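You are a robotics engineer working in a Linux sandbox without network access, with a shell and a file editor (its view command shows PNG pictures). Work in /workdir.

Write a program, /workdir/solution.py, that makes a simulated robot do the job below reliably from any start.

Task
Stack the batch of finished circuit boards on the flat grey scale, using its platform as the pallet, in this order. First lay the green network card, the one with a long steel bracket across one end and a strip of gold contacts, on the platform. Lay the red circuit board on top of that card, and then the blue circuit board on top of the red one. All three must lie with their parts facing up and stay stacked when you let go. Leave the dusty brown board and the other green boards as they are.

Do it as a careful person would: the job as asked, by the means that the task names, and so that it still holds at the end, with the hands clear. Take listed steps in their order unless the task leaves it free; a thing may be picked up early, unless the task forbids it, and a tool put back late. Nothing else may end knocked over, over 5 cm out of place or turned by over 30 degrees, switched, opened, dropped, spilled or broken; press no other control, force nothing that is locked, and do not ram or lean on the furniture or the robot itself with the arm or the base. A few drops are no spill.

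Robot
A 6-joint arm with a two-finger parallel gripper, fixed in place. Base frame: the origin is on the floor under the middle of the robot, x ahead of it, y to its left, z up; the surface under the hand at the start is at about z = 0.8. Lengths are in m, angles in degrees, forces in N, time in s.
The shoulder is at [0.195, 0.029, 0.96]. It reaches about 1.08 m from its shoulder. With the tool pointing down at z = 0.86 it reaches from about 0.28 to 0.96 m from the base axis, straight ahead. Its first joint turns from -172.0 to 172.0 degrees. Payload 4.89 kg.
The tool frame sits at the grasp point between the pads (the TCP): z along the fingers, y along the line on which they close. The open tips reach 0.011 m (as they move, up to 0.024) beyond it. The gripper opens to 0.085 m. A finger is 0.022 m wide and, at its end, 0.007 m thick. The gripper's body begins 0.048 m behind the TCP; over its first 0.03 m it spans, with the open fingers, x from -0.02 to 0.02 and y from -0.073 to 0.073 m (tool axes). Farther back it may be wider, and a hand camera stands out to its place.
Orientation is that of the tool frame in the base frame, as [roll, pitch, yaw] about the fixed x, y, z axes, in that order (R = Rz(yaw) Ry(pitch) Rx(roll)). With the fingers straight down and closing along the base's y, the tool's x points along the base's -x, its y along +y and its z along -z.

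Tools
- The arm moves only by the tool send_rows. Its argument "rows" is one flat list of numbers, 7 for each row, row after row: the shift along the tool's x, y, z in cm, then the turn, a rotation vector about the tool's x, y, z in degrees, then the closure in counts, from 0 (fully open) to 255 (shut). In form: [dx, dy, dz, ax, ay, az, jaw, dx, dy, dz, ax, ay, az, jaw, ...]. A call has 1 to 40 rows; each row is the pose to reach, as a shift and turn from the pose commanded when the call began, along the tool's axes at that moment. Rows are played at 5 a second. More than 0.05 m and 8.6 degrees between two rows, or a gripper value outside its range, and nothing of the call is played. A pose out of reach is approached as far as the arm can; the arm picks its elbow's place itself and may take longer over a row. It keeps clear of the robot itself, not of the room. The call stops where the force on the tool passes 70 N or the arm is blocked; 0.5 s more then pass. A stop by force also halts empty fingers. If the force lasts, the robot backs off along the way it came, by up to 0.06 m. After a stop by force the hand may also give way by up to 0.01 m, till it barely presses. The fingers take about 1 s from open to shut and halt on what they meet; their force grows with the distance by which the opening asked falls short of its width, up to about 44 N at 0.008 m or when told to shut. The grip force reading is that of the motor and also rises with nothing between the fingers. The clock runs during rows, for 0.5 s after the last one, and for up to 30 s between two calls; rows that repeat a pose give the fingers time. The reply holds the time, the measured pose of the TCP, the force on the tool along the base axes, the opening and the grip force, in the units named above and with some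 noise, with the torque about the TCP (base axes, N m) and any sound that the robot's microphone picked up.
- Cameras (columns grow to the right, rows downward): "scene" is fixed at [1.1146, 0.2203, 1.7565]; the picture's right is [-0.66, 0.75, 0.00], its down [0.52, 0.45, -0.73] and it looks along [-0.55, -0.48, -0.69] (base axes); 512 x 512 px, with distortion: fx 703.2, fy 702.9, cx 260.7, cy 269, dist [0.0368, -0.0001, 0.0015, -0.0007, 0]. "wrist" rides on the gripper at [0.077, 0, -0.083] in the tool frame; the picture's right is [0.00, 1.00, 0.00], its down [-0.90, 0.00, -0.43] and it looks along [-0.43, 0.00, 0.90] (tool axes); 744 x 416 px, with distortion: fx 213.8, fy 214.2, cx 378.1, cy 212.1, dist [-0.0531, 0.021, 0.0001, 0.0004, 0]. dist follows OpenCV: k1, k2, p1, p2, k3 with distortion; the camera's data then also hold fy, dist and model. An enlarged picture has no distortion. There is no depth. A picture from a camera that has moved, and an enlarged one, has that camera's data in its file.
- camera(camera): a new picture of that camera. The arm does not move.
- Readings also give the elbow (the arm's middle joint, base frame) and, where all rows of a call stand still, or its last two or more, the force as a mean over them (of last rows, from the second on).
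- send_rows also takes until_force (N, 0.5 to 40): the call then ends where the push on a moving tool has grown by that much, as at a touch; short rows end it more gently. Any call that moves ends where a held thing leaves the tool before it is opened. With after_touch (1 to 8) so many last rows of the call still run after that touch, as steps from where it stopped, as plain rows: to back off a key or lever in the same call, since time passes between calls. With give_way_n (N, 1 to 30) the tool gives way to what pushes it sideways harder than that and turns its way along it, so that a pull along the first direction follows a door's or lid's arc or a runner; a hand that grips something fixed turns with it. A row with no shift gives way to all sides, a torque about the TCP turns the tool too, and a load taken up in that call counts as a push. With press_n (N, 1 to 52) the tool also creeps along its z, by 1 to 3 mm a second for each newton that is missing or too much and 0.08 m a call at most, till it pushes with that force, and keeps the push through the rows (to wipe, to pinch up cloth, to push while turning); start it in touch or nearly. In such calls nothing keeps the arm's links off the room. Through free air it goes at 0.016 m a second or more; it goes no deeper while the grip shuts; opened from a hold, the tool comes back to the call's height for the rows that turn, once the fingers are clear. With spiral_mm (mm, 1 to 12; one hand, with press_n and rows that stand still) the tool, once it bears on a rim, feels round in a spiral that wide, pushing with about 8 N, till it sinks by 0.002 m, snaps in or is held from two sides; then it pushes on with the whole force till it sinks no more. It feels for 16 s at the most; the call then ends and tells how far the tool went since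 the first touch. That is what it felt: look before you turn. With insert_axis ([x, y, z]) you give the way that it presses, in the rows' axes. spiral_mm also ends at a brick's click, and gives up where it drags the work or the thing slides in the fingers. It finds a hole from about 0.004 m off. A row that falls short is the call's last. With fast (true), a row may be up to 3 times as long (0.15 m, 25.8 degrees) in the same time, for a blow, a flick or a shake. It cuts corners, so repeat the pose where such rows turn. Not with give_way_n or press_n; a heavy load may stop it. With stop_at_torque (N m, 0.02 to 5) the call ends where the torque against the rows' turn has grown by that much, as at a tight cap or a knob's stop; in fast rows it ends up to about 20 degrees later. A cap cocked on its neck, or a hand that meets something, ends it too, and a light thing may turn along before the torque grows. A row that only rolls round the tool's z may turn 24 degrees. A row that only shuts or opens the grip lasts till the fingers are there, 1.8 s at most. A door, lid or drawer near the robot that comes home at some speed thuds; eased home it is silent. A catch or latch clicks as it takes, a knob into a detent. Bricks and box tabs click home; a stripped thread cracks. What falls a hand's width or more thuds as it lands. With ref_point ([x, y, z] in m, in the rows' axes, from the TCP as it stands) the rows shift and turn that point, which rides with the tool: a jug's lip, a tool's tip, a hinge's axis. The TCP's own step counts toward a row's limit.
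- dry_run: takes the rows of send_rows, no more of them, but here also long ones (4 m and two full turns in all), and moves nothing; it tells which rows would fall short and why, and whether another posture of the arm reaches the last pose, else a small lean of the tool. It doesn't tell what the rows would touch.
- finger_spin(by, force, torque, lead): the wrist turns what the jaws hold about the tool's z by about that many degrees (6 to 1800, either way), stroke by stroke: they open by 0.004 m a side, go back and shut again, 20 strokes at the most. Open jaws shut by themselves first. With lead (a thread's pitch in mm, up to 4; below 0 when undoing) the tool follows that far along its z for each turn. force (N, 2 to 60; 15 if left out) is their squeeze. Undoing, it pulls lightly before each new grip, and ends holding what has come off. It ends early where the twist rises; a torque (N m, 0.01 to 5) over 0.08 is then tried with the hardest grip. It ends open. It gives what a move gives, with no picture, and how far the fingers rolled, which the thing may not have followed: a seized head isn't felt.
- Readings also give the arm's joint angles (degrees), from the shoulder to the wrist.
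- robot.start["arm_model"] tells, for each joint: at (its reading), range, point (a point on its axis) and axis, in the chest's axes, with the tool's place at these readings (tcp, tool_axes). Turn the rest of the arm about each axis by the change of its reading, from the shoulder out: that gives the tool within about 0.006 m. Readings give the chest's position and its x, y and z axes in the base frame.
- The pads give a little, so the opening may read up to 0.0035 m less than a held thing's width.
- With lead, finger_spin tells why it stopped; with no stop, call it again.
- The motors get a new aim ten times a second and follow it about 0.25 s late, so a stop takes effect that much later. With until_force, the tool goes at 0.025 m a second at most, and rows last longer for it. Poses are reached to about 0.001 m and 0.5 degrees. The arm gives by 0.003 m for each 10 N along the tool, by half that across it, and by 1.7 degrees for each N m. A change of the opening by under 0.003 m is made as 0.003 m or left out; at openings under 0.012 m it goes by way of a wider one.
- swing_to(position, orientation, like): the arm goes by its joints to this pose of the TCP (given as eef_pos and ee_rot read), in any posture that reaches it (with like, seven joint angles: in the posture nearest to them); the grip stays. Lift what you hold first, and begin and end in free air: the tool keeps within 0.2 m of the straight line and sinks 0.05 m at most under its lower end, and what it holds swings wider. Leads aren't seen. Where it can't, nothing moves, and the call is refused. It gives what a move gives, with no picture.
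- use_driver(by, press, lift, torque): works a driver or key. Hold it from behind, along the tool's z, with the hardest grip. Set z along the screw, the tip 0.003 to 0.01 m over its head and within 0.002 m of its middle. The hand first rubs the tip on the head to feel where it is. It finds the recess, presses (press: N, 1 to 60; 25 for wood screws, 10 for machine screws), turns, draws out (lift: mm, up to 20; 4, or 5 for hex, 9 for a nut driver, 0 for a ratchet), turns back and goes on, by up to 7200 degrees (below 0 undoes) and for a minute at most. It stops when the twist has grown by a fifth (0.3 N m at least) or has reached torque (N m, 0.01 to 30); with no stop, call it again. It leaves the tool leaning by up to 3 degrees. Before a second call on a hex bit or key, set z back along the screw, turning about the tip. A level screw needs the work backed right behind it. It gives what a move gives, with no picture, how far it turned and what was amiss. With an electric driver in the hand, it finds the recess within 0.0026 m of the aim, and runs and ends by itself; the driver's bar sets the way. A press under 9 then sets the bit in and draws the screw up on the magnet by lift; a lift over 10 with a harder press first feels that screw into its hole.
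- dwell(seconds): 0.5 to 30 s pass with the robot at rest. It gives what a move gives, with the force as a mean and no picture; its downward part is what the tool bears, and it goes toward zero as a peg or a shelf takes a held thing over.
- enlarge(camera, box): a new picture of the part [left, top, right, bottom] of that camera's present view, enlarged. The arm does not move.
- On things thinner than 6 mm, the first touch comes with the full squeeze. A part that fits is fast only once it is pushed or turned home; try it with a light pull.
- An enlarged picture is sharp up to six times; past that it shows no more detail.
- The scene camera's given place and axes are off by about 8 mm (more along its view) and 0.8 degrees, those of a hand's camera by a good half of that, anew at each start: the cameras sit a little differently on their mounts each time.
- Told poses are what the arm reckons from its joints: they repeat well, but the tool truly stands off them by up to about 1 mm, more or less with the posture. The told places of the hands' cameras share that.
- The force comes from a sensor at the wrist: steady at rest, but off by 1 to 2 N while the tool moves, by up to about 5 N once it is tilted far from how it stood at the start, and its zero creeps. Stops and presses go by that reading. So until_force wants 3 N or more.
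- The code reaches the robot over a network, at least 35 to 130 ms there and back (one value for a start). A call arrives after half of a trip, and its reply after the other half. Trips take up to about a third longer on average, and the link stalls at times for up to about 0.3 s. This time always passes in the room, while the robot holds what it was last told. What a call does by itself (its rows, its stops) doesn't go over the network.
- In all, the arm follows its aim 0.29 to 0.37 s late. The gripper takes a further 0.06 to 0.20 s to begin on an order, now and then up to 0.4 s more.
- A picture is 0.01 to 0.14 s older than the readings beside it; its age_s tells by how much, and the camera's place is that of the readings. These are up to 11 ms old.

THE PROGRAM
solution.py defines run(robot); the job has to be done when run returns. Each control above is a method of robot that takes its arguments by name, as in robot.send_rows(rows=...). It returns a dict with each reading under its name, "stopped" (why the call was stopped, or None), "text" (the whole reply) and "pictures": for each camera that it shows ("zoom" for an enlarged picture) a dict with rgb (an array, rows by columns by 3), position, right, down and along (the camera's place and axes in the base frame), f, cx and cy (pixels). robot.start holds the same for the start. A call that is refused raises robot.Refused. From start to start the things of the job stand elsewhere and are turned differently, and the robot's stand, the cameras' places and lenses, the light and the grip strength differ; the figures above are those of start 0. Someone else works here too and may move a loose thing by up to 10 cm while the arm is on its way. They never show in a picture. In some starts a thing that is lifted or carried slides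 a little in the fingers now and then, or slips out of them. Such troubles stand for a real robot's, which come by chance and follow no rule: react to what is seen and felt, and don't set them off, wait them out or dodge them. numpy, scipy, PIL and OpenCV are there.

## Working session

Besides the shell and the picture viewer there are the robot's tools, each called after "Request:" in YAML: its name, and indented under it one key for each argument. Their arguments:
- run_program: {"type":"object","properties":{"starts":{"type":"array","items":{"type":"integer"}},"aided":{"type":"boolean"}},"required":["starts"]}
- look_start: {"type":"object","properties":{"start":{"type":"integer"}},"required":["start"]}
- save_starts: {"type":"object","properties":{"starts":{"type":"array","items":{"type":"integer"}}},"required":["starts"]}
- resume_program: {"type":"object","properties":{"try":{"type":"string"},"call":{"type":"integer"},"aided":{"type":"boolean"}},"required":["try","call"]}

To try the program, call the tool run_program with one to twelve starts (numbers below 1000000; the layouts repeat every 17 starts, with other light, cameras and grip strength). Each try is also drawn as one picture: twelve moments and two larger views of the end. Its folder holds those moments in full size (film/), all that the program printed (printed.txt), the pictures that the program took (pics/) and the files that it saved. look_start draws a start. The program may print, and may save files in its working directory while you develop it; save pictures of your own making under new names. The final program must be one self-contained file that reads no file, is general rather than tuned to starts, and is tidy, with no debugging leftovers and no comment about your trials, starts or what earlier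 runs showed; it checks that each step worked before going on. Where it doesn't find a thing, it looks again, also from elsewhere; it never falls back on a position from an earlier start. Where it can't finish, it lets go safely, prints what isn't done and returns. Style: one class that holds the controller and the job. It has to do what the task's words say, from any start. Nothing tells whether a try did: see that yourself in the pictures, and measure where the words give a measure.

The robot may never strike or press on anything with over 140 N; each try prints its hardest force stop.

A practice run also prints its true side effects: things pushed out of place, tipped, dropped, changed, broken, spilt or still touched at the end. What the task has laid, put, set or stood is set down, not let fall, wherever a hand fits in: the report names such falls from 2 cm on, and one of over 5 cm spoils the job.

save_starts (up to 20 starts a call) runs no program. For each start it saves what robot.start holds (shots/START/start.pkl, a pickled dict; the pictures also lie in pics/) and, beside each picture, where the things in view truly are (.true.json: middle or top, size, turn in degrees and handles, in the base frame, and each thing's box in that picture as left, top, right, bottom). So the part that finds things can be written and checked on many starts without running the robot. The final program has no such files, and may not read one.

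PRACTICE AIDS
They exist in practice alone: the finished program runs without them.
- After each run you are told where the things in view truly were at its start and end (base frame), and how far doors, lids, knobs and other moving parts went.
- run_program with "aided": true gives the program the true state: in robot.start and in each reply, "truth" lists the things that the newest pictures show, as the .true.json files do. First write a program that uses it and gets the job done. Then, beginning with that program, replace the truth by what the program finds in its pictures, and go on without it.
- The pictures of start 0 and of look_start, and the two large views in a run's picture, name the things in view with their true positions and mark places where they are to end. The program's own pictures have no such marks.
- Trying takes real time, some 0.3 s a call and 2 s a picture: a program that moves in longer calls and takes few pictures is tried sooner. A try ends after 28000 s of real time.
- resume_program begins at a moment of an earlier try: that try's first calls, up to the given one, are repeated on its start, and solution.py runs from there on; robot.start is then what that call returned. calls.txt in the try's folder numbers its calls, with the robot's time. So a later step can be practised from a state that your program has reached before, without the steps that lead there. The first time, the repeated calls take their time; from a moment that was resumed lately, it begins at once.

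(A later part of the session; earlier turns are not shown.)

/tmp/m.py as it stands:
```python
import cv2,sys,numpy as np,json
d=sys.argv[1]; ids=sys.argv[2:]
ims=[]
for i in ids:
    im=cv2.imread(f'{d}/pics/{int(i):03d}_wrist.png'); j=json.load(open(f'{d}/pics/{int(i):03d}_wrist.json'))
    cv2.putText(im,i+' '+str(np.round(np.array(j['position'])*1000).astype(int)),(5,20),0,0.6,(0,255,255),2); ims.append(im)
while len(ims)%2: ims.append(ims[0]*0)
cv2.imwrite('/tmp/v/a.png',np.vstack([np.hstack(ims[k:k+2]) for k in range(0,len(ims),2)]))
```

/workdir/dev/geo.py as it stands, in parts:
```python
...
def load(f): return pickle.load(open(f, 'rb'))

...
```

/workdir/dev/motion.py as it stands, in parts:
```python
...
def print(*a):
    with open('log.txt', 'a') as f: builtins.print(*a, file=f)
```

Request:
run_program:
  starts: [114,115,116,117,118,119,120,121,122,123,124,125]

```text
start 114: the program ran to its end; ended at 212 s after 96 calls; force stops 0; side effects: none; picture: runs/025_start114/film.png
truly, at the start (base frame, m): network card middle [0.749, -0.385, 0.811], turned -137.0 degrees; parts scale pan top [0.423, -0.239, 0.818], turned -135.0 degrees; donor board middle [0.262, -0.484, 0.805], turned -157.0 degrees; blue circuit board middle [0.364, -0.739, 0.805], turned -135.0 degrees; cell contact slider middle [0.383, -0.537, 0.839], slid to 0.0 (shut 0.0, open 0.007); cell tester load key middle [0.36, -0.585, 0.828], slid to -0.0 (shut 0.0, open 0.002); aa battery middle [0.307, -0.627, 0.807], turned -45.0 degrees; cell tester middle [0.385, -0.576, 0.821], turned -135.0 degrees; aa battery middle [0.287, -0.647, 0.807], turned -45.0 degrees; aa battery middle [0.267, -0.667, 0.807], turned -45.0 degrees; board with two cracked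 joints middle [0.209, -0.753, 0.805], turned -131.0 degrees; used cell box middle [0.472, -0.653, 0.821], turned -135.0 degrees; solder reel middle [0.113, -0.799, 0.812], turned -127.0 degrees; parts scale tare button middle [0.31, -0.204, 0.819], slid to -0.0 (shut 0.0, open 0.002); brown circuit board middle [0.283, -0.827, 0.805], turned -135.0 degrees; board preheater power switch middle [0.543, -0.724, 0.851], slid to 0.0 (shut 0.0, open 0.012)
truly, at the end (base frame, m): network card middle [0.422, -0.245, 0.827], turned 45.0 degrees; parts scale pan top [0.423, -0.239, 0.818], turned -135.0 degrees; donor board middle [0.416, -0.225, 0.836], turned -45.0 degrees; blue circuit board middle [0.415, -0.228, 0.846], turned 134.0 degrees; parts scale middle [0.41, -0.226, 0.809], turned -135.0 degrees; parts scale tare button middle [0.31, -0.204, 0.819], slid to -0.0 (shut 0.0, open 0.002); tin signal modulator middle [0.591, -0.368, 0.813], turned -143.0 degrees; red wire middle [0.576, -0.388, 0.803]; orange wire middle [0.581, -0.392, 0.805]; 20-pin memory chip marked 006 middle [0.64, -0.285, 0.805], turned -147.0 degrees; blue wire middle [0.573, -0.404, 0.804]; 20-pin memory chip marked 005 middle [0.646, -0.293, 0.805], turned -157.0 degrees; black wire middle [0.586, -0.405, 0.807]; black wire middle [0.579, -0.414, 0.808]; 16-pin memory chip middle [0.653, -0.306, 0.805], turned -143.0 degrees; slot cover middle [0.65, -0.336, 0.805], turned -104.0 degrees
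truly, parts that move: cell contact slider slides from 0 (shut) to 7 (open) mm: 0 at the start, 0 to 0 on the way, 0 at the end; cell tester load key slides from 0 (shut) to 2 (open) mm: -0 at the start, -0 to -0 on the way, -0 at the end; parts scale tare button slides from 0 (shut) to 2 (open) mm: -0 at the start, -0 to -0 on the way, -0 at the end; board preheater power switch slides from 0 (shut) to 12 (open) mm: 0 at the start, 0 to 0 on the way, 0 at the end; sprung cell contact slides from 0 (shut) to 4 (open) mm: -0 at the start, -0 to -0 on the way, -0 at the end; fume fan power switch slides from 0 (shut) to 12 (open) mm: 0 at the start, 0 to 0 on the way, 0 at the end
The network card lies on the scale.
The red board lies on the network card.
The blue board lies on the red board.

start 115: the program ran to its end; ended at 251 s after 125 calls; force stops 0; side effects: none; picture: runs/025_start115/film.png
truly, at the start (base frame, m): network card middle [0.785, -0.42, 0.811], turned -137.0 degrees; parts scale pan top [0.458, -0.274, 0.818], turned -135.0 degrees; donor board middle [0.183, -0.493, 0.805], turned 113.0 degrees; blue circuit board middle [0.4, -0.774, 0.805], turned -135.0 degrees; jumper board middle [0.767, -0.248, 0.811], turned -118.0 degrees; edge connector adapter middle [0.708, -0.281, 0.804], turned -140.0 degrees; parts scale middle [0.446, -0.262, 0.809], turned -135.0 degrees; 20-pin memory chip marked 006 middle [0.675, -0.32, 0.805], turned -147.0 degrees; 20-pin memory chip marked 005 middle [0.682, -0.329, 0.805], turned -157.0 degrees; clear relay middle [0.735, -0.322, 0.812], turned -128.0 degrees; 16-pin memory chip middle [0.689, -0.341, 0.805], turned -143.0 degrees; parts scale tare button middle [0.346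, -0.24, 0.819], slid to -0.0 (shut 0.0, open 0.002); printer port bracket middle [0.817, -0.282, 0.813], turned -127.0 degrees; slot cover middle [0.685, -0.371, 0.805], turned -104.0 degrees; nylon plug middle [0.716, -0.369, 0.808], turned -111.0 degrees; tin signal modulator middle [0.626, -0.403, 0.813], turned -143.0 degrees
truly, at the end (base frame, m): network card middle [0.457, -0.28, 0.827], turned 45.0 degrees; parts scale pan top [0.458, -0.274, 0.818], turned -135.0 degrees; donor board middle [0.451, -0.26, 0.836], turned -45.0 degrees; blue circuit board middle [0.451, -0.26, 0.846], turned 136.0 degrees; parts scale middle [0.446, -0.262, 0.809], turned -135.0 degrees; parts scale tare button middle [0.346, -0.24, 0.819], slid to -0.0 (shut 0.0, open 0.002); tin signal modulator middle [0.626, -0.403, 0.813], turned -143.0 degrees; red wire middle [0.611, -0.423, 0.803]; orange wire middle [0.617, -0.428, 0.805]; 20-pin memory chip marked 006 middle [0.675, -0.32, 0.805], turned -147.0 degrees; blue wire middle [0.608, -0.439, 0.804]; 20-pin memory chip marked 005 middle [0.682, -0.329, 0.805], turned -157.0 degrees; black wire middle [0.622, -0.44, 0.807]; black wire middle [0.614, -0.45, 0.808]; 16-pin memory chip middle [0.689, -0.341, 0.805], turned -143.0 degrees; slot cover middle [0.685, -0.371, 0.805], turned -104.0 degrees
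truly, parts that move: parts scale tare button slides from 0 (shut) to 2 (open) mm: -0 at the start, -0 to -0 on the way, -0 at the end; cell contact slider slides from 0 (shut) to 7 (open) mm: 0 at the start, 0 to 0 on the way, 0 at the end; cell tester load key slides from 0 (shut) to 2 (open) mm: -0 at the start, -0 to -0 on the way, -0 at the end; board preheater power switch slides from 0 (shut) to 12 (open) mm: 0 at the start, 0 to 0 on the way, 0 at the end; sprung cell contact slides from 0 (shut) to 4 (open) mm: -0 at the start, -0 to -0 on the way, -0 at the end; fume fan power switch slides from 0 (shut) to 12 (open) mm: 0 at the start, 0 to 0 on the way, 0 at the end
The network card lies on the scale.
The red board lies on the network card.
The blue board lies on the red board.

start 116: the program ran to its end; ended at 235 s after 114 calls; force stops 0; side effects: none; picture: runs/025_start116/film.png
truly, at the start (base frame, m): network card middle [0.785, -0.42, 0.811], turned -137.0 degrees; parts scale pan top [0.458, -0.274, 0.818], turned -135.0 degrees; donor board middle [0.326, -0.354, 0.805], turned -51.0 degrees; blue circuit board middle [0.4, -0.774, 0.805], turned -135.0 degrees; parts scale tare button middle [0.346, -0.24, 0.819], slid to -0.0 (shut 0.0, open 0.002); parts scale middle [0.446, -0.262, 0.809], turned -135.0 degrees; cell contact slider middle [0.418, -0.572, 0.839], slid to 0.0 (shut 0.0, open 0.007); tin signal modulator middle [0.626, -0.403, 0.813], turned -143.0 degrees; red wire middle [0.611, -0.423, 0.803]; blue wire middle [0.608, -0.439, 0.804]; orange wire middle [0.617, -0.428, 0.805]; black wire middle [0.614, -0.45, 0.808]; black wire middle [0.622, -0.44, 0.807]; 20-pin memory chip marked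 006 middle [0.675, -0.32, 0.805], turned -147.0 degrees; cell tester load key middle [0.395, -0.62, 0.828], slid to -0.0 (shut 0.0, open 0.002); cell tester middle [0.421, -0.612, 0.821], turned -135.0 degrees
truly, at the end (base frame, m): network card middle [0.456, -0.287, 0.827], turned 46.0 degrees; parts scale pan top [0.458, -0.274, 0.818], turned -135.0 degrees; donor board middle [0.45, -0.266, 0.836], turned -45.0 degrees; blue circuit board middle [0.451, -0.267, 0.846], turned 134.0 degrees; parts scale middle [0.446, -0.262, 0.809], turned -135.0 degrees; parts scale tare button middle [0.346, -0.24, 0.819], slid to -0.0 (shut 0.0, open 0.002); tin signal modulator middle [0.626, -0.403, 0.813], turned -143.0 degrees; red wire middle [0.611, -0.423, 0.803]; orange wire middle [0.617, -0.428, 0.805]; blue wire middle [0.608, -0.439, 0.804]; 20-pin memory chip marked 006 middle [0.675, -0.32, 0.805], turned -147.0 degrees; black wire middle [0.622, -0.44, 0.807]; black wire middle [0.614, -0.45, 0.808]; 20-pin memory chip marked 005 middle [0.682, -0.329, 0.805], turned -157.0 degrees; 16-pin memory chip middle [0.689, -0.341, 0.805], turned -143.0 degrees; slot cover middle [0.685, -0.371, 0.805], turned -104.0 degrees
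truly, parts that move: parts scale tare button slides from 0 (shut) to 2 (open) mm: -0 at the start, -0 to -0 on the way, -0 at the end; cell contact slider slides from 0 (shut) to 7 (open) mm: 0 at the start, 0 to 0 on the way, 0 at the end; cell tester load key slides from 0 (shut) to 2 (open) mm: -0 at the start, -0 to -0 on the way, -0 at the end; board preheater power switch slides from 0 (shut) to 12 (open) mm: 0 at the start, 0 to 0 on the way, 0 at the end; sprung cell contact slides from 0 (shut) to 4 (open) mm: -0 at the start, -0 to -0 on the way, -0 at the end; fume fan power switch slides from 0 (shut) to 12 (open) mm: 0 at the start, 0 to 0 on the way, 0 at the end
The network card lies on the scale.
The red board lies on the network card.
The blue board slipped out of the fingers.
The blue board lies on the red board.

start 117: the program ran to its end; ended at 288 s after 157 calls; force stops 0; side effects: none; picture: runs/025_start117/film.png
truly, at the start (base frame, m): network card middle [0.82, -0.385, 0.811], turned -137.0 degrees; parts scale pan top [0.494, -0.239, 0.818], turned -135.0 degrees; donor board middle [0.166, -0.581, 0.805], turned 155.0 degrees; blue circuit board middle [0.42, -0.723, 0.805], turned 59.0 degrees; parts scale tare button middle [0.381, -0.204, 0.819], slid to -0.0 (shut 0.0, open 0.002); cell contact slider middle [0.453, -0.537, 0.839], slid to 0.0 (shut 0.0, open 0.007); parts scale middle [0.481, -0.226, 0.809], turned -135.0 degrees; cell tester load key middle [0.431, -0.585, 0.828], slid to -0.0 (shut 0.0, open 0.002); cell tester middle [0.456, -0.576, 0.821], turned -135.0 degrees; aa battery middle [0.377, -0.627, 0.807], turned -45.0 degrees; aa battery middle [0.358, -0.647, 0.807], turned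 -45.0 degrees; aa battery middle [0.338, -0.667, 0.807], turned -45.0 degrees; blue wire middle [0.643, -0.404, 0.804]; red wire middle [0.646, -0.388, 0.803]; black wire middle [0.65, -0.414, 0.808]; orange wire middle [0.652, -0.392, 0.805]
truly, at the end (base frame, m): network card middle [0.494, -0.247, 0.827], turned 46.0 degrees; parts scale pan top [0.494, -0.239, 0.818], turned -135.0 degrees; donor board middle [0.488, -0.226, 0.836], turned -45.0 degrees; blue circuit board middle [0.487, -0.226, 0.846], turned 135.0 degrees; parts scale middle [0.481, -0.226, 0.809], turned -135.0 degrees; parts scale tare button middle [0.381, -0.204, 0.819], slid to -0.0 (shut 0.0, open 0.002); tin signal modulator middle [0.661, -0.368, 0.813], turned -143.0 degrees; red wire middle [0.646, -0.388, 0.803]; orange wire middle [0.652, -0.392, 0.805]; 20-pin memory chip marked 006 middle [0.71, -0.285, 0.805], turned -147.0 degrees; blue wire middle [0.643, -0.404, 0.804]; 20-pin memory chip marked 005 middle [0.717, -0.293, 0.805], turned -157.0 degrees; black wire middle [0.657, -0.405, 0.807]; black wire middle [0.65, -0.414, 0.808]; 16-pin memory chip middle [0.724, -0.306, 0.805], turned -143.0 degrees; slot cover middle [0.72, -0.336, 0.805], turned -104.0 degrees
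truly, parts that move: parts scale tare button slides from 0 (shut) to 2 (open) mm: -0 at the start, -0 to -0 on the way, -0 at the end; cell contact slider slides from 0 (shut) to 7 (open) mm: 0 at the start, 0 to 0 on the way, 0 at the end; cell tester load key slides from 0 (shut) to 2 (open) mm: -0 at the start, -0 to -0 on the way, -0 at the end; board preheater power switch slides from 0 (shut) to 12 (open) mm: 0 at the start, 0 to 0 on the way, 0 at the end; fan rotor turns from 0 (shut) to 360 (open) degrees: -0 at the start, -0 to -0 on the way, -0 at the end; sprung cell contact slides from 0 (shut) to 4 (open) mm: -0 at the start, -0 to -0 on the way, -0 at the end; fume fan power switch slides from 0 (shut) to 12 (open) mm: 0 at the start, 0 to 0 on the way, 0 at the end
The network card lies on the scale.
The red board slipped out of the fingers.
The red board lies on the network card.
The blue board slipped out of the fingers.
The blue board lies on the red board.

start 118: the program ran to its end; ended at 282 s after 139 calls; force stops 0; side effects: none; picture: runs/025_start118/film.png
truly, at the start (base frame, m): network card middle [0.82, -0.385, 0.811], turned -137.0 degrees; parts scale pan top [0.494, -0.239, 0.818], turned -135.0 degrees; donor board middle [0.384, -0.408, 0.805], turned 121.0 degrees; blue circuit board middle [0.412, -0.726, 0.805], turned -36.0 degrees; parts scale middle [0.481, -0.226, 0.809], turned -135.0 degrees; parts scale tare button middle [0.381, -0.204, 0.819], slid to -0.0 (shut 0.0, open 0.002); 20-pin memory chip marked 006 middle [0.71, -0.285, 0.805], turned -147.0 degrees; edge connector adapter middle [0.743, -0.246, 0.804], turned -140.0 degrees; 20-pin memory chip marked 005 middle [0.717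, -0.293, 0.805], turned -157.0 degrees; tin signal modulator middle [0.661, -0.368, 0.813], turned -143.0 degrees; red wire middle [0.647, -0.388, 0.803]; jumper board middle [0.802, -0.212, 0.811], turned -118.0 degrees; clear relay middle [0.771, -0.287, 0.812], turned -128.0 degrees; slot cover middle [0.72, -0.335, 0.805], turned -104.0 degrees; orange wire middle [0.652, -0.392, 0.805]; blue wire middle [0.643, -0.404, 0.804]
truly, at the end (base frame, m): network card middle [0.492, -0.246, 0.827], turned 46.0 degrees; parts scale pan top [0.494, -0.239, 0.818], turned -135.0 degrees; donor board middle [0.486, -0.224, 0.836], turned 135.0 degrees; blue circuit board middle [0.486, -0.224, 0.846], turned 135.0 degrees; parts scale middle [0.481, -0.226, 0.809], turned -135.0 degrees; parts scale tare button middle [0.381, -0.204, 0.819], slid to -0.0 (shut 0.0, open 0.002); tin signal modulator middle [0.661, -0.368, 0.813], turned -143.0 degrees; red wire middle [0.647, -0.388, 0.803]; orange wire middle [0.652, -0.392, 0.805]; 20-pin memory chip marked 006 middle [0.71, -0.285, 0.805], turned -147.0 degrees; blue wire middle [0.643, -0.404, 0.804]; 20-pin memory chip marked 005 middle [0.717, -0.293, 0.805], turned -157.0 degrees; black wire middle [0.657, -0.404, 0.807]; black wire middle [0.65, -0.414, 0.808]; 16-pin memory chip middle [0.724, -0.305, 0.805], turned -143.0 degrees; slot cover middle [0.72, -0.335, 0.805], turned -104.0 degrees
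truly, parts that move: parts scale tare button slides from 0 (shut) to 2 (open) mm: -0 at the start, -0 to -0 on the way, -0 at the end; cell tester load key slides from 0 (shut) to 2 (open) mm: -0 at the start, -0 to -0 on the way, -0 at the end; cell contact slider slides from 0 (shut) to 7 (open) mm: 0 at the start, 0 to 0 on the way, 0 at the end; board preheater power switch slides from 0 (shut) to 12 (open) mm: 0 at the start, 0 to 0 on the way, 0 at the end; sprung cell contact slides from 0 (shut) to 4 (open) mm: -0 at the start, -0 to -0 on the way, -0 at the end
The network card lies on the scale.
The red board slipped out of the fingers.
The red board slipped out of the fingers.
The red board lies on the network card.
The blue board lies on the red board.

start 119: the program ran to its end; ended at 305 s after 148 calls; force stops 0; side effects: none; picture: runs/025_start119/film.png
truly, at the start (base frame, m): network card middle [0.82, -0.385, 0.811], turned -137.0 degrees; parts scale pan top [0.494, -0.239, 0.818], turned -135.0 degrees; donor board middle [0.178, -0.592, 0.805], turned 75.0 degrees; blue circuit board middle [0.447, -0.721, 0.805], turned 131.0 degrees; aa battery middle [0.338, -0.667, 0.807], turned -45.0 degrees; aa battery middle [0.358, -0.647, 0.807], turned -45.0 degrees; aa battery middle [0.377, -0.627, 0.807], turned -45.0 degrees; cell tester load key middle [0.431, -0.585, 0.828], slid to -0.0 (shut 0.0, open 0.002); solder reel middle [0.184, -0.799, 0.812], turned -127.0 degrees; cell contact slider middle [0.453, -0.537, 0.839], slid to 0.0 (shut 0.0, open 0.007); board with two cracked joints middle [0.279, -0.753, 0.805], turned -131.0 degrees; cell tester middle [0.456, -0.576, 0.821], turned -135.0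 degrees; brass tip cleaner middle [0.136, -0.85, 0.81], turned -135.0 degrees
truly, at the end (base frame, m): network card middle [0.493, -0.248, 0.827], turned 45.0 degrees; parts scale pan top [0.494, -0.239, 0.818], turned -135.0 degrees; donor board middle [0.487, -0.227, 0.836], turned -46.0 degrees; blue circuit board middle [0.487, -0.228, 0.846], turned 135.0 degrees; parts scale middle [0.481, -0.226, 0.809], turned -135.0 degrees; parts scale tare button middle [0.381, -0.204, 0.819], slid to -0.0 (shut 0.0, open 0.002); tin signal modulator middle [0.661, -0.368, 0.813], turned -143.0 degrees; red wire middle [0.647, -0.388, 0.803]; orange wire middle [0.652, -0.392, 0.805]; 20-pin memory chip marked 006 middle [0.71, -0.285, 0.805], turned -147.0 degrees; blue wire middle [0.643, -0.404, 0.804]; black wire middle [0.657, -0.404, 0.807]; 20-pin memory chip marked 005 middle [0.717, -0.293, 0.805], turned -157.0 degrees; black wire middle [0.65, -0.414, 0.808]; 16-pin memory chip middle [0.724, -0.305, 0.805], turned -143.0 degrees; slot cover middle [0.72, -0.335, 0.805], turned -104.0 degrees
truly, parts that move: cell tester load key slides from 0 (shut) to 2 (open) mm: -0 at the start, -0 to -0 on the way, -0 at the end; cell contact slider slides from 0 (shut) to 7 (open) mm: 0 at the start, 0 to 0 on the way, 0 at the end; parts scale tare button slides from 0 (shut) to 2 (open) mm: -0 at the start, -0 to -0 on the way, -0 at the end; board preheater power switch slides from 0 (shut) to 12 (open) mm: 0 at the start, 0 to 0 on the way, 0 at the end; sprung cell contact slides from 0 (shut) to 4 (open) mm: -0 at the start, -0 to -0 on the way, -0 at the end; fume fan power switch slides from 0 (shut) to 12 (open) mm: 0 at the start, 0 to 0 on the way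, 0 at the end; fan rotor turns from 0 (shut) to 360 (open) degrees: -0 at the start, -0 to -0 on the way, -0 at the end
The network card lies on the scale.
The red board slipped out of the fingers.
The red board lies on the network card.
The blue board slipped out of the fingers.
The blue board slipped out of the fingers.
The blue board lies on the red board.

start 120: the program ran to its end; ended at 242 s after 120 calls; force stops 0; side effects: none; picture: runs/025_start120/film.png
truly, at the start (base frame, m): network card middle [0.785, -0.42, 0.811], turned -137.0 degrees; parts scale pan top [0.458, -0.274, 0.818], turned -135.0 degrees; donor board middle [0.173, -0.436, 0.805], turned 49.0 degrees; blue circuit board middle [0.407, -0.75, 0.805], turned 141.0 degrees; parts scale middle [0.446, -0.262, 0.809], turned -135.0 degrees; parts scale tare button middle [0.346, -0.24, 0.819], slid to -0.0 (shut 0.0, open 0.002); cell contact slider middle [0.418, -0.572, 0.839], slid to 0.0 (shut 0.0, open 0.007); tin signal modulator middle [0.626, -0.403, 0.813], turned -143.0 degrees; red wire middle [0.611, -0.423, 0.803]; blue wire middle [0.608, -0.439, 0.804]; orange wire middle [0.617, -0.428, 0.805]; black wire middle [0.614, -0.45, 0.808]; black wire middle [0.622, -0.44, 0.807]; cell tester load key middle [0.395, -0.62, 0.828], slid to -0.0 (shut 0.0, open 0.002); cell tester middle [0.421, -0.612, 0.821], turned -135.0 degrees; 20-pin memory chip marked 006 middle [0.675, -0.32, 0.805], turned -147.0 degrees
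truly, at the end (base frame, m): network card middle [0.459, -0.276, 0.827], turned 46.0 degrees; parts scale pan top [0.458, -0.274, 0.818], turned -135.0 degrees; donor board middle [0.452, -0.256, 0.836], turned -45.0 degrees; blue circuit board middle [0.453, -0.255, 0.846], turned 135.0 degrees; parts scale middle [0.446, -0.262, 0.809], turned -135.0 degrees; parts scale tare button middle [0.346, -0.24, 0.819], slid to -0.0 (shut 0.0, open 0.002); tin signal modulator middle [0.626, -0.403, 0.813], turned -143.0 degrees; red wire middle [0.611, -0.423, 0.803]; 20-pin memory chip marked 006 middle [0.675, -0.32, 0.805], turned -147.0 degrees; orange wire middle [0.617, -0.428, 0.805]; blue wire middle [0.608, -0.439, 0.804]; 20-pin memory chip marked 005 middle [0.682, -0.329, 0.805], turned -157.0 degrees; black wire middle [0.622, -0.44, 0.807]; black wire middle [0.614, -0.45, 0.808]; 16-pin memory chip middle [0.689, -0.341, 0.805], turned -143.0 degrees; slot cover middle [0.685, -0.371, 0.805], turned -104.0 degrees
truly, parts that move: parts scale tare button slides from 0 (shut) to 2 (open) mm: -0 at the start, -0 to -0 on the way, -0 at the end; cell contact slider slides from 0 (shut) to 7 (open) mm: 0 at the start, 0 to 0 on the way, 0 at the end; cell tester load key slides from 0 (shut) to 2 (open) mm: -0 at the start, -0 to -0 on the way, -0 at the end; board preheater power switch slides from 0 (shut) to 12 (open) mm: 0 at the start, 0 to 0 on the way, 0 at the end; sprung cell contact slides from 0 (shut) to 4 (open) mm: -0 at the start, -0 to -0 on the way, -0 at the end; fume fan power switch slides from 0 (shut) to 12 (open) mm: 0 at the start, 0 to 0 on the way, 0 at the end
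The network card lies on the scale.
The red board slipped out of the fingers.
The red board lies on the network card.
The blue board lies on the red board.

start 121: the program ran to its end; ended at 283 s after 151 calls; force stops 0; side effects: none; picture: runs/025_start121/film.png
truly, at the start (base frame, m): network card middle [0.82, -0.385, 0.811], turned -137.0 degrees; parts scale pan top [0.494, -0.239, 0.818], turned -135.0 degrees; donor board middle [0.126, -0.508, 0.805], turned 63.0 degrees; blue circuit board middle [0.428, -0.745, 0.805], turned 158.0 degrees; cell contact slider middle [0.453, -0.537, 0.839], slid to 0.0 (shut 0.0, open 0.007); parts scale tare button middle [0.381, -0.204, 0.819], slid to -0.0 (shut 0.0, open 0.002); cell tester load key middle [0.431, -0.585, 0.828], slid to -0.0 (shut 0.0, open 0.002); aa battery middle [0.377, -0.627, 0.807], turned -45.0 degrees; aa battery middle [0.358, -0.647, 0.807], turned -45.0 degrees; aa battery middle [0.338, -0.667, 0.807], turned -45.0 degrees; cell tester middle [0.456, -0.576, 0.821], turned -135.0 degrees; parts scale middle [0.481, -0.226, 0.809], turned -135.0 degrees; board with two cracked joints middle [0.279, -0.753, 0.805], turned -131.0 degrees; solder reel middle [0.184, -0.799, 0.812], turned -127.0 degrees
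truly, at the end (base frame, m): network card middle [0.493, -0.246, 0.827], turned 46.0 degrees; parts scale pan top [0.494, -0.239, 0.818], turned -135.0 degrees; donor board middle [0.487, -0.225, 0.836], turned -45.0 degrees; blue circuit board middle [0.484, -0.229, 0.846], turned 135.0 degrees; parts scale middle [0.481, -0.226, 0.809], turned -135.0 degrees; parts scale tare button middle [0.381, -0.204, 0.819], slid to -0.0 (shut 0.0, open 0.002); tin signal modulator middle [0.661, -0.368, 0.813], turned -143.0 degrees; red wire middle [0.646, -0.388, 0.803]; orange wire middle [0.652, -0.392, 0.805]; 20-pin memory chip marked 006 middle [0.71, -0.285, 0.805], turned -147.0 degrees; blue wire middle [0.643, -0.404, 0.804]; 20-pin memory chip marked 005 middle [0.717, -0.293, 0.805], turned -157.0 degrees; black wire middle [0.657, -0.405, 0.807]; black wire middle [0.65, -0.414, 0.808]; 16-pin memory chip middle [0.724, -0.306, 0.805], turned -143.0 degrees; slot cover middle [0.72, -0.336, 0.805], turned -104.0 degrees
truly, parts that move: cell contact slider slides from 0 (shut) to 7 (open) mm: 0 at the start, 0 to 0 on the way, 0 at the end; parts scale tare button slides from 0 (shut) to 2 (open) mm: -0 at the start, -0 to -0 on the way, -0 at the end; cell tester load key slides from 0 (shut) to 2 (open) mm: -0 at the start, -0 to -0 on the way, -0 at the end; board preheater power switch slides from 0 (shut) to 12 (open) mm: 0 at the start, 0 to 0 on the way, 0 at the end; fan rotor turns from 0 (shut) to 360 (open) degrees: -0 at the start, -0 to -0 on the way, -0 at the end; sprung cell contact slides from 0 (shut) to 4 (open) mm: -0 at the start, -0 to -0 on the way, -0 at the end; fume fan power switch slides from 0 (shut) to 12 (open) mm: 0 at the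 start, 0 to 0 on the way, 0 at the end
The network card lies on the scale.
The network card needs another look.
The network card lies on the scale.
The red board lies on the network card.
The blue board lies on the red board.

start 122: the program ran to its end; ended at 219 s after 98 calls; force stops 0; side effects: none; picture: runs/025_start122/film.png
truly, at the start (base frame, m): network card middle [0.82, -0.385, 0.811], turned -137.0 degrees; parts scale pan top [0.494, -0.239, 0.818], turned -135.0 degrees; donor board middle [0.268, -0.373, 0.805], turned 137.0 degrees; blue circuit board middle [0.424, -0.717, 0.805], turned 156.0 degrees; aa battery middle [0.338, -0.667, 0.807], turned -45.0 degrees; aa battery middle [0.358, -0.647, 0.807], turned -45.0 degrees; aa battery middle [0.377, -0.627, 0.807], turned -45.0 degrees; cell tester load key middle [0.431, -0.585, 0.828], slid to -0.0 (shut 0.0, open 0.002); board with two cracked joints middle [0.279, -0.753, 0.805], turned -131.0 degrees; cell contact slider middle [0.453, -0.537, 0.839], slid to 0.0 (shut 0.0, open 0.007); solder reel middle [0.184, -0.799, 0.812], turned -127.0 degrees; cell tester middle [0.456, -0.576, 0.821], turned -135.0 degrees; brass tip cleaner middle [0.136, -0.85, 0.81], turned -135.0 degrees; brown circuit board middle [0.354, -0.827, 0.805], turned -135.0 degrees; soldering iron middle [0.192, -0.904, 0.842], turned -135.0 degrees; iron stand middle [0.198, -0.898, 0.825], turned -135.0 degrees
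truly, at the end (base frame, m): network card middle [0.492, -0.249, 0.827], turned 45.0 degrees; parts scale pan top [0.494, -0.239, 0.818], turned -135.0 degrees; donor board middle [0.486, -0.228, 0.836], turned -45.0 degrees; blue circuit board middle [0.486, -0.228, 0.846], turned 134.0 degrees; parts scale middle [0.481, -0.226, 0.809], turned -135.0 degrees; parts scale tare button middle [0.381, -0.204, 0.819], slid to -0.0 (shut 0.0, open 0.002); tin signal modulator middle [0.661, -0.368, 0.813], turned -143.0 degrees; red wire middle [0.646, -0.388, 0.803]; orange wire middle [0.652, -0.392, 0.805]; 20-pin memory chip marked 006 middle [0.71, -0.285, 0.805], turned -147.0 degrees; blue wire middle [0.643, -0.404, 0.804]; black wire middle [0.657, -0.405, 0.807]; 20-pin memory chip marked 005 middle [0.717, -0.293, 0.805], turned -157.0 degrees; black wire middle [0.65, -0.414, 0.808]; 16-pin memory chip middle [0.724, -0.306, 0.805], turned -143.0 degrees; slot cover middle [0.72, -0.336, 0.805], turned -104.0 degrees
truly, parts that move: cell tester load key slides from 0 (shut) to 2 (open) mm: -0 at the start, -0 to -0 on the way, -0 at the end; cell contact slider slides from 0 (shut) to 7 (open) mm: 0 at the start, 0 to 0 on the way, 0 at the end; parts scale tare button slides from 0 (shut) to 2 (open) mm: -0 at the start, -0 to -0 on the way, -0 at the end; board preheater power switch slides from 0 (shut) to 12 (open) mm: 0 at the start, 0 to 0 on the way, 0 at the end; sprung cell contact slides from 0 (shut) to 4 (open) mm: -0 at the start, -0 to -0 on the way, -0 at the end; fume fan power switch slides from 0 (shut) to 12 (open) mm: 0 at the start, 0 to 0 on the way, 0 at the end
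The network card lies on the scale.
The red board lies on the network card.
The blue board lies on the red board.

start 123: the program ran to its end; ended at 210 s after 96 calls; force stops 0; side effects: none; picture: runs/025_start123/film.png
truly, at the start (base frame, m): network card middle [0.749, -0.385, 0.811], turned -137.0 degrees; parts scale pan top [0.423, -0.239, 0.818], turned -135.0 degrees; donor board middle [0.12, -0.514, 0.805], turned 77.0 degrees; blue circuit board middle [0.359, -0.725, 0.805], turned -25.0 degrees; solder reel middle [0.113, -0.799, 0.812], turned -127.0 degrees; brass tip cleaner middle [0.065, -0.85, 0.81], turned -135.0 degrees; board with two cracked joints middle [0.209, -0.753, 0.805], turned -131.0 degrees; aa battery middle [0.267, -0.667, 0.807], turned -45.0 degrees; aa battery middle [0.287, -0.647, 0.807], turned -45.0 degrees; soldering iron middle [0.122, -0.904, 0.842], turned -135.0 degrees; aa battery middle [0.307, -0.627, 0.807], turned -45.0 degrees; iron stand middle [0.127, -0.898, 0.825], turned -135.0 degrees; cell tester load key middle [0.36, -0.585, 0.828], slid to -0.0 (shut 0.0, open 0.002); brown circuit board middle [0.283, -0.827, 0.805], turned -135.0 degrees; cell contact slider middle [0.383, -0.537, 0.839], slid to 0.0 (shut 0.0, open 0.007); cell tester middle [0.385, -0.576, 0.821], turned -135.0 degrees
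truly, at the end (base frame, m): network card middle [0.423, -0.246, 0.827], turned 45.0 degrees; parts scale pan top [0.423, -0.239, 0.818], turned -135.0 degrees; donor board middle [0.418, -0.225, 0.836], turned -45.0 degrees; blue circuit board middle [0.418, -0.226, 0.846], turned 135.0 degrees; parts scale middle [0.41, -0.226, 0.809], turned -135.0 degrees; parts scale tare button middle [0.31, -0.204, 0.819], slid to -0.0 (shut 0.0, open 0.002); tin signal modulator middle [0.591, -0.368, 0.813], turned -143.0 degrees; red wire middle [0.576, -0.388, 0.803]; 20-pin memory chip marked 006 middle [0.64, -0.285, 0.805], turned -147.0 degrees; orange wire middle [0.582, -0.392, 0.805]; blue wire middle [0.573, -0.404, 0.804]; 20-pin memory chip marked 005 middle [0.646, -0.293, 0.805], turned -157.0 degrees; black wire middle [0.586, -0.404, 0.807]; black wire middle [0.579, -0.414, 0.808]; 16-pin memory chip middle [0.654, -0.305, 0.805], turned -143.0 degrees; slot cover middle [0.65, -0.335, 0.805], turned -104.0 degrees
truly, parts that move: cell tester load key slides from 0 (shut) to 2 (open) mm: -0 at the start, -0 to -0 on the way, -0 at the end; cell contact slider slides from 0 (shut) to 7 (open) mm: 0 at the start, 0 to 0 on the way, 0 at the end; parts scale tare button slides from 0 (shut) to 2 (open) mm: -0 at the start, -0 to -0 on the way, -0 at the end; board preheater power switch slides from 0 (shut) to 12 (open) mm: 0 at the start, 0 to 0 on the way, 0 at the end; fan rotor turns from 0 (shut) to 360 (open) degrees: -0 at the start, -0 to -0 on the way, -0 at the end; sprung cell contact slides from 0 (shut) to 4 (open) mm: -0 at the start, -0 to -0 on the way, -0 at the end; fume fan power switch slides from 0 (shut) to 12 (open) mm: 0 at the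 start, 0 to 0 on the way, 0 at the end
The network card lies on the scale.
The red board lies on the network card.
The blue board lies on the red board.

start 124: the program ran to its end; ended at 209 s after 96 calls; force stops 0; side effects: none; picture: runs/025_start124/film.png
truly, at the start (base frame, m): network card middle [0.82, -0.385, 0.811], turned -137.0 degrees; parts scale pan top [0.494, -0.239, 0.818], turned -135.0 degrees; donor board middle [0.285, -0.366, 0.805], turned -81.0 degrees; blue circuit board middle [0.435, -0.739, 0.805], turned -135.0 degrees; aa battery middle [0.338, -0.667, 0.807], turned -45.0 degrees; aa battery middle [0.358, -0.647, 0.807], turned -45.0 degrees; aa battery middle [0.377, -0.627, 0.807], turned -45.0 degrees; solder reel middle [0.184, -0.799, 0.812], turned -127.0 degrees; cell tester load key middle [0.431, -0.585, 0.828], slid to -0.0 (shut 0.0, open 0.002); cell contact slider middle [0.453, -0.537, 0.839], slid to 0.0 (shut 0.0, open 0.007); board with two cracked joints middle [0.279, -0.753, 0.805], turned -131.0 degrees
truly, at the end (base frame, m): network card middle [0.493, -0.243, 0.827], turned 46.0 degrees; parts scale pan top [0.494, -0.239, 0.818], turned -135.0 degrees; donor board middle [0.487, -0.222, 0.836], turned -45.0 degrees; blue circuit board middle [0.487, -0.223, 0.846], turned 135.0 degrees; parts scale middle [0.481, -0.226, 0.809], turned -135.0 degrees; parts scale tare button middle [0.381, -0.204, 0.819], slid to -0.0 (shut 0.0, open 0.002); tin signal modulator middle [0.661, -0.368, 0.813], turned -143.0 degrees; red wire middle [0.647, -0.388, 0.803]; 20-pin memory chip marked 006 middle [0.71, -0.285, 0.805], turned -147.0 degrees; orange wire middle [0.652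, -0.392, 0.805]; blue wire middle [0.643, -0.404, 0.804]; 20-pin memory chip marked 005 middle [0.717, -0.293, 0.805], turned -157.0 degrees; black wire middle [0.657, -0.404, 0.807]; black wire middle [0.65, -0.414, 0.808]; 16-pin memory chip middle [0.724, -0.305, 0.805], turned -143.0 degrees; slot cover middle [0.72, -0.335, 0.805], turned -104.0 degrees
truly, parts that move: cell tester load key slides from 0 (shut) to 2 (open) mm: -0 at the start, -0 to -0 on the way, -0 at the end; cell contact slider slides from 0 (shut) to 7 (open) mm: 0 at the start, 0 to 0 on the way, 0 at the end; parts scale tare button slides from 0 (shut) to 2 (open) mm: -0 at the start, -0 to -0 on the way, -0 at the end; board preheater power switch slides from 0 (shut) to 12 (open) mm: 0 at the start, 0 to 0 on the way, 0 at the end; sprung cell contact slides from 0 (shut) to 4 (open) mm: -0 at the start, -0 to -0 on the way, -0 at the end; fume fan power switch slides from 0 (shut) to 12 (open) mm: 0 at the start, 0 to 0 on the way, 0 at the end
The network card lies on the scale.
The red board lies on the network card.
The blue board lies on the red board.

start 125: the program ran to its end; ended at 203 s after 98 calls; force stops 0; side effects: none; picture: runs/025_start125/film.png
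truly, at the start (base frame, m): network card middle [0.785, -0.42, 0.811], turned -137.0 degrees; parts scale pan top [0.458, -0.274, 0.818], turned -135.0 degrees; donor board middle [0.286, -0.541, 0.805], turned -71.0 degrees; blue circuit board middle [0.39, -0.778, 0.805], turned -35.0 degrees; parts scale middle [0.445, -0.262, 0.809], turned -135.0 degrees; parts scale tare button middle [0.346, -0.24, 0.819], slid to -0.0 (shut 0.0, open 0.002); tin signal modulator middle [0.626, -0.403, 0.813], turned -143.0 degrees; 20-pin memory chip marked 006 middle [0.675, -0.32, 0.805], turned -147.0 degrees; 20-pin memory chip marked 005 middle [0.682, -0.329, 0.805], turned -157.0 degrees; 16-pin memory chip middle [0.689, -0.341, 0.805], turned -143.0 degrees; red wire middle [0.611, -0.423, 0.803]; orange wire middle [0.617, -0.428, 0.805]; edge connector adapter middle [0.708, -0.281, 0.804], turned -140.0 degrees; blue wire middle [0.608, -0.439, 0.804]; black wire middle [0.622, -0.44, 0.807]; slot cover middle [0.685, -0.371, 0.805], turned -104.0 degrees
truly, at the end (base frame, m): network card middle [0.456, -0.282, 0.827], turned 46.0 degrees; parts scale pan top [0.458, -0.274, 0.818], turned -135.0 degrees; donor board middle [0.45, -0.261, 0.836], turned -45.0 degrees; blue circuit board middle [0.45, -0.261, 0.846], turned 135.0 degrees; parts scale middle [0.445, -0.262, 0.809], turned -135.0 degrees; parts scale tare button middle [0.346, -0.24, 0.819], slid to -0.0 (shut 0.0, open 0.002); tin signal modulator middle [0.626, -0.403, 0.813], turned -143.0 degrees; red wire middle [0.611, -0.423, 0.803]; orange wire middle [0.617, -0.428, 0.805]; 20-pin memory chip marked 006 middle [0.675, -0.32, 0.805], turned -147.0 degrees; blue wire middle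 [0.608, -0.439, 0.804]; 20-pin memory chip marked 005 middle [0.682, -0.329, 0.805], turned -157.0 degrees; black wire middle [0.622, -0.44, 0.807]; black wire middle [0.614, -0.45, 0.808]; 16-pin memory chip middle [0.689, -0.341, 0.805], turned -143.0 degrees; slot cover middle [0.685, -0.371, 0.805], turned -104.0 degrees
truly, parts that move: parts scale tare button slides from 0 (shut) to 2 (open) mm: -0 at the start, -0 to -0 on the way, -0 at the end; cell contact slider slides from 0 (shut) to 7 (open) mm: 0 at the start, 0 to 0 on the way, 0 at the end; cell tester load key slides from 0 (shut) to 2 (open) mm: -0 at the start, -0 to -0 on the way, -0 at the end; board preheater power switch slides from 0 (shut) to 12 (open) mm: 0 at the start, 0 to 0 on the way, 0 at the end; sprung cell contact slides from 0 (shut) to 4 (open) mm: -0 at the start, -0 to -0 on the way, -0 at the end; fume fan power switch slides from 0 (shut) to 12 (open) mm: 0 at the start, 0 to 0 on the way, 0 at the end
The network card lies on the scale.
The red board lies on the network card.
The blue board lies on the red board.
```

```bash
cd /workdir && for f in runs/025_start121/pics/*_wrist.json; do python -c "
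import json,sys,numpy as np
print('$f'[-14:-11],np.int32(np.array(json.load(open('$f'))['position'])*1000),end='; ')"; done; echo; L=$(ls runs/025_start121/pics | grep wrist.png | cut -d_ -f1); echo $L
```

```text
000 [ 116 -412 1094]; 004 [ 181 -437 1112]; 006 [ 426 -650 1114]; 009 [ 499 -469 1112]; 011 [ 681 -414 1113]; 014 [ 424 -213 1113]; 016 [ 389 -351 1013]; 019 [ 458 -207 1059]; 023 [ 845 -390  972]; 028 [ 891 -379  926]; 034 [ 890 -379  912]; 036 [ 890 -379  958]; 040 [ 418 -257  952]; 042 [ 419 -256  948]; 045 [ 419 -256  937]; 052 [ 459 -209 1060]; 055 [ 465 -244  988]; 058 [ 100 -523  975]; 062 [ 125 -557  923]; 068 [ 126 -557  908]; 071 [ 126 -557  954]; 073 [ 374 -327  977]; 076 [ 375 -328  992]; 078 [ 281 -397  938]; 080 [ 281 -397  925]; 082 [ 282 -396  914]; 089 [ 463 -243  990]; 092 [ 443 -195  993]; 097 [ 397 -211  943]; 101 [ 397 -209  929]; 103 [ 397 -209  952]; 106 [ 418 -256  952]; 108 [ 417 -255  949]; 110 [ 418 -254  936]; 117 [ 458 -208 1060]; 119 [ 466 -243  988]; 121 [ 308 -392  972]; 126 [ 282 -398  922]; 131 [ 282 -398  908]; 134 [ 281 -398  937]; 136 [ 376 -326  979]; 138 [ 439 -213  957]; 140 [ 439 -212  945]; 147 [ 466 -207 1001]; 150 [ 399 -736  972]; 154 [ 371 -724  923]; 159 [ 371 -725  908]; 162 [ 371 -725  955]; 165 [ 390 -306  980]; 167 [ 441 -186  967]; 170 [ 442 -187  956]; 176 [ 464 -209 1011]; 
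000 004 006 009 011 014 016 019 023 028 034 036 040 042 045 052 055 058 062 068 071 073 076 078 080 082 089 092 097 101 103 106 108 110 117 119 121 126 131 134 136 138 140 147 150 154 159 162 165 167 170 176
```

View /workdir/runs/025_start121/film.png

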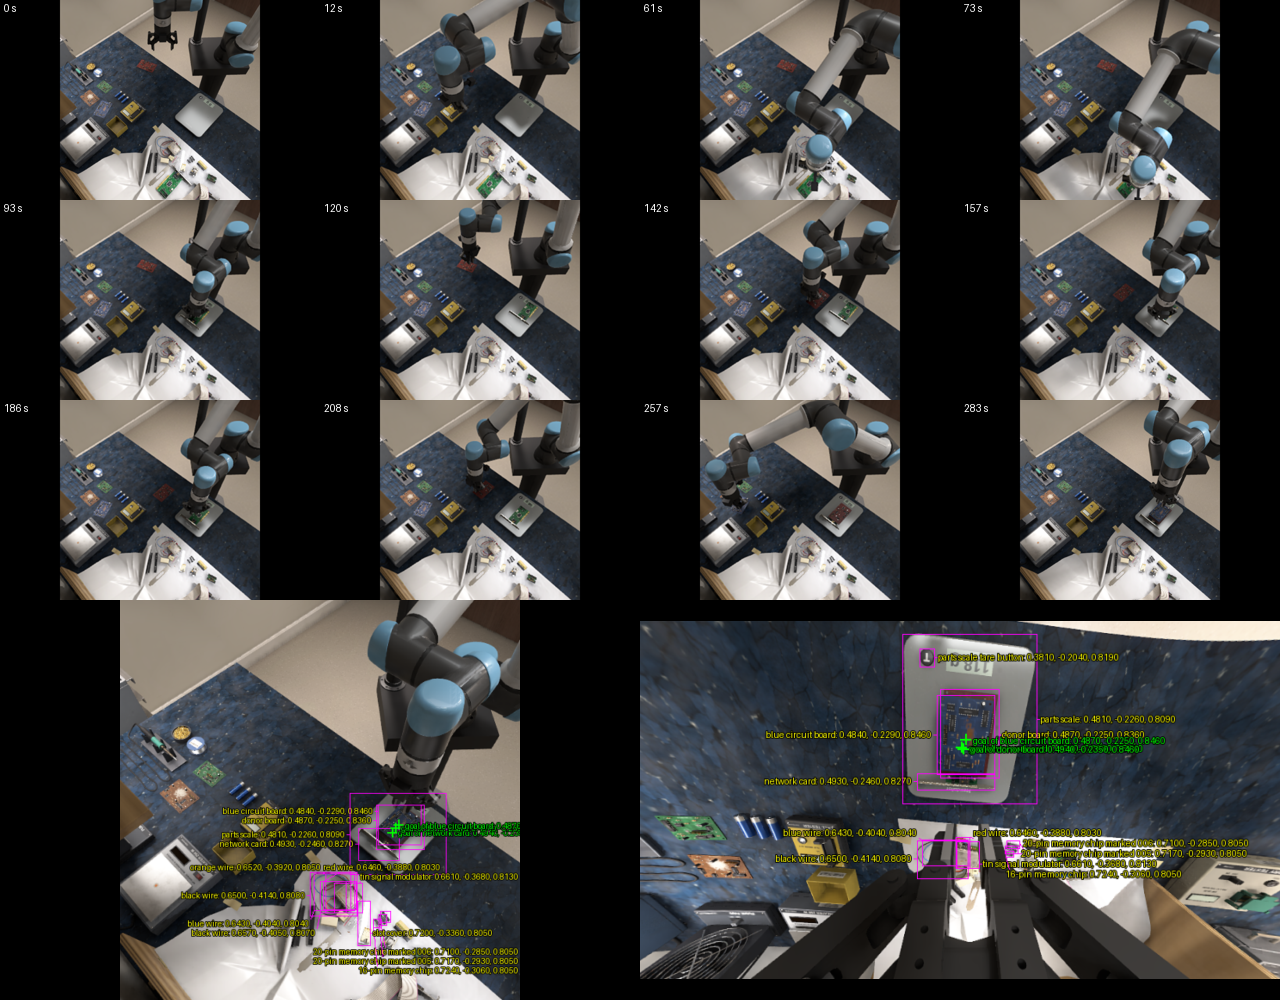

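```bash
cd /workdir && python /tmp/m.py runs/025_start121 55 73 89 119
```

```text
(no output)
```

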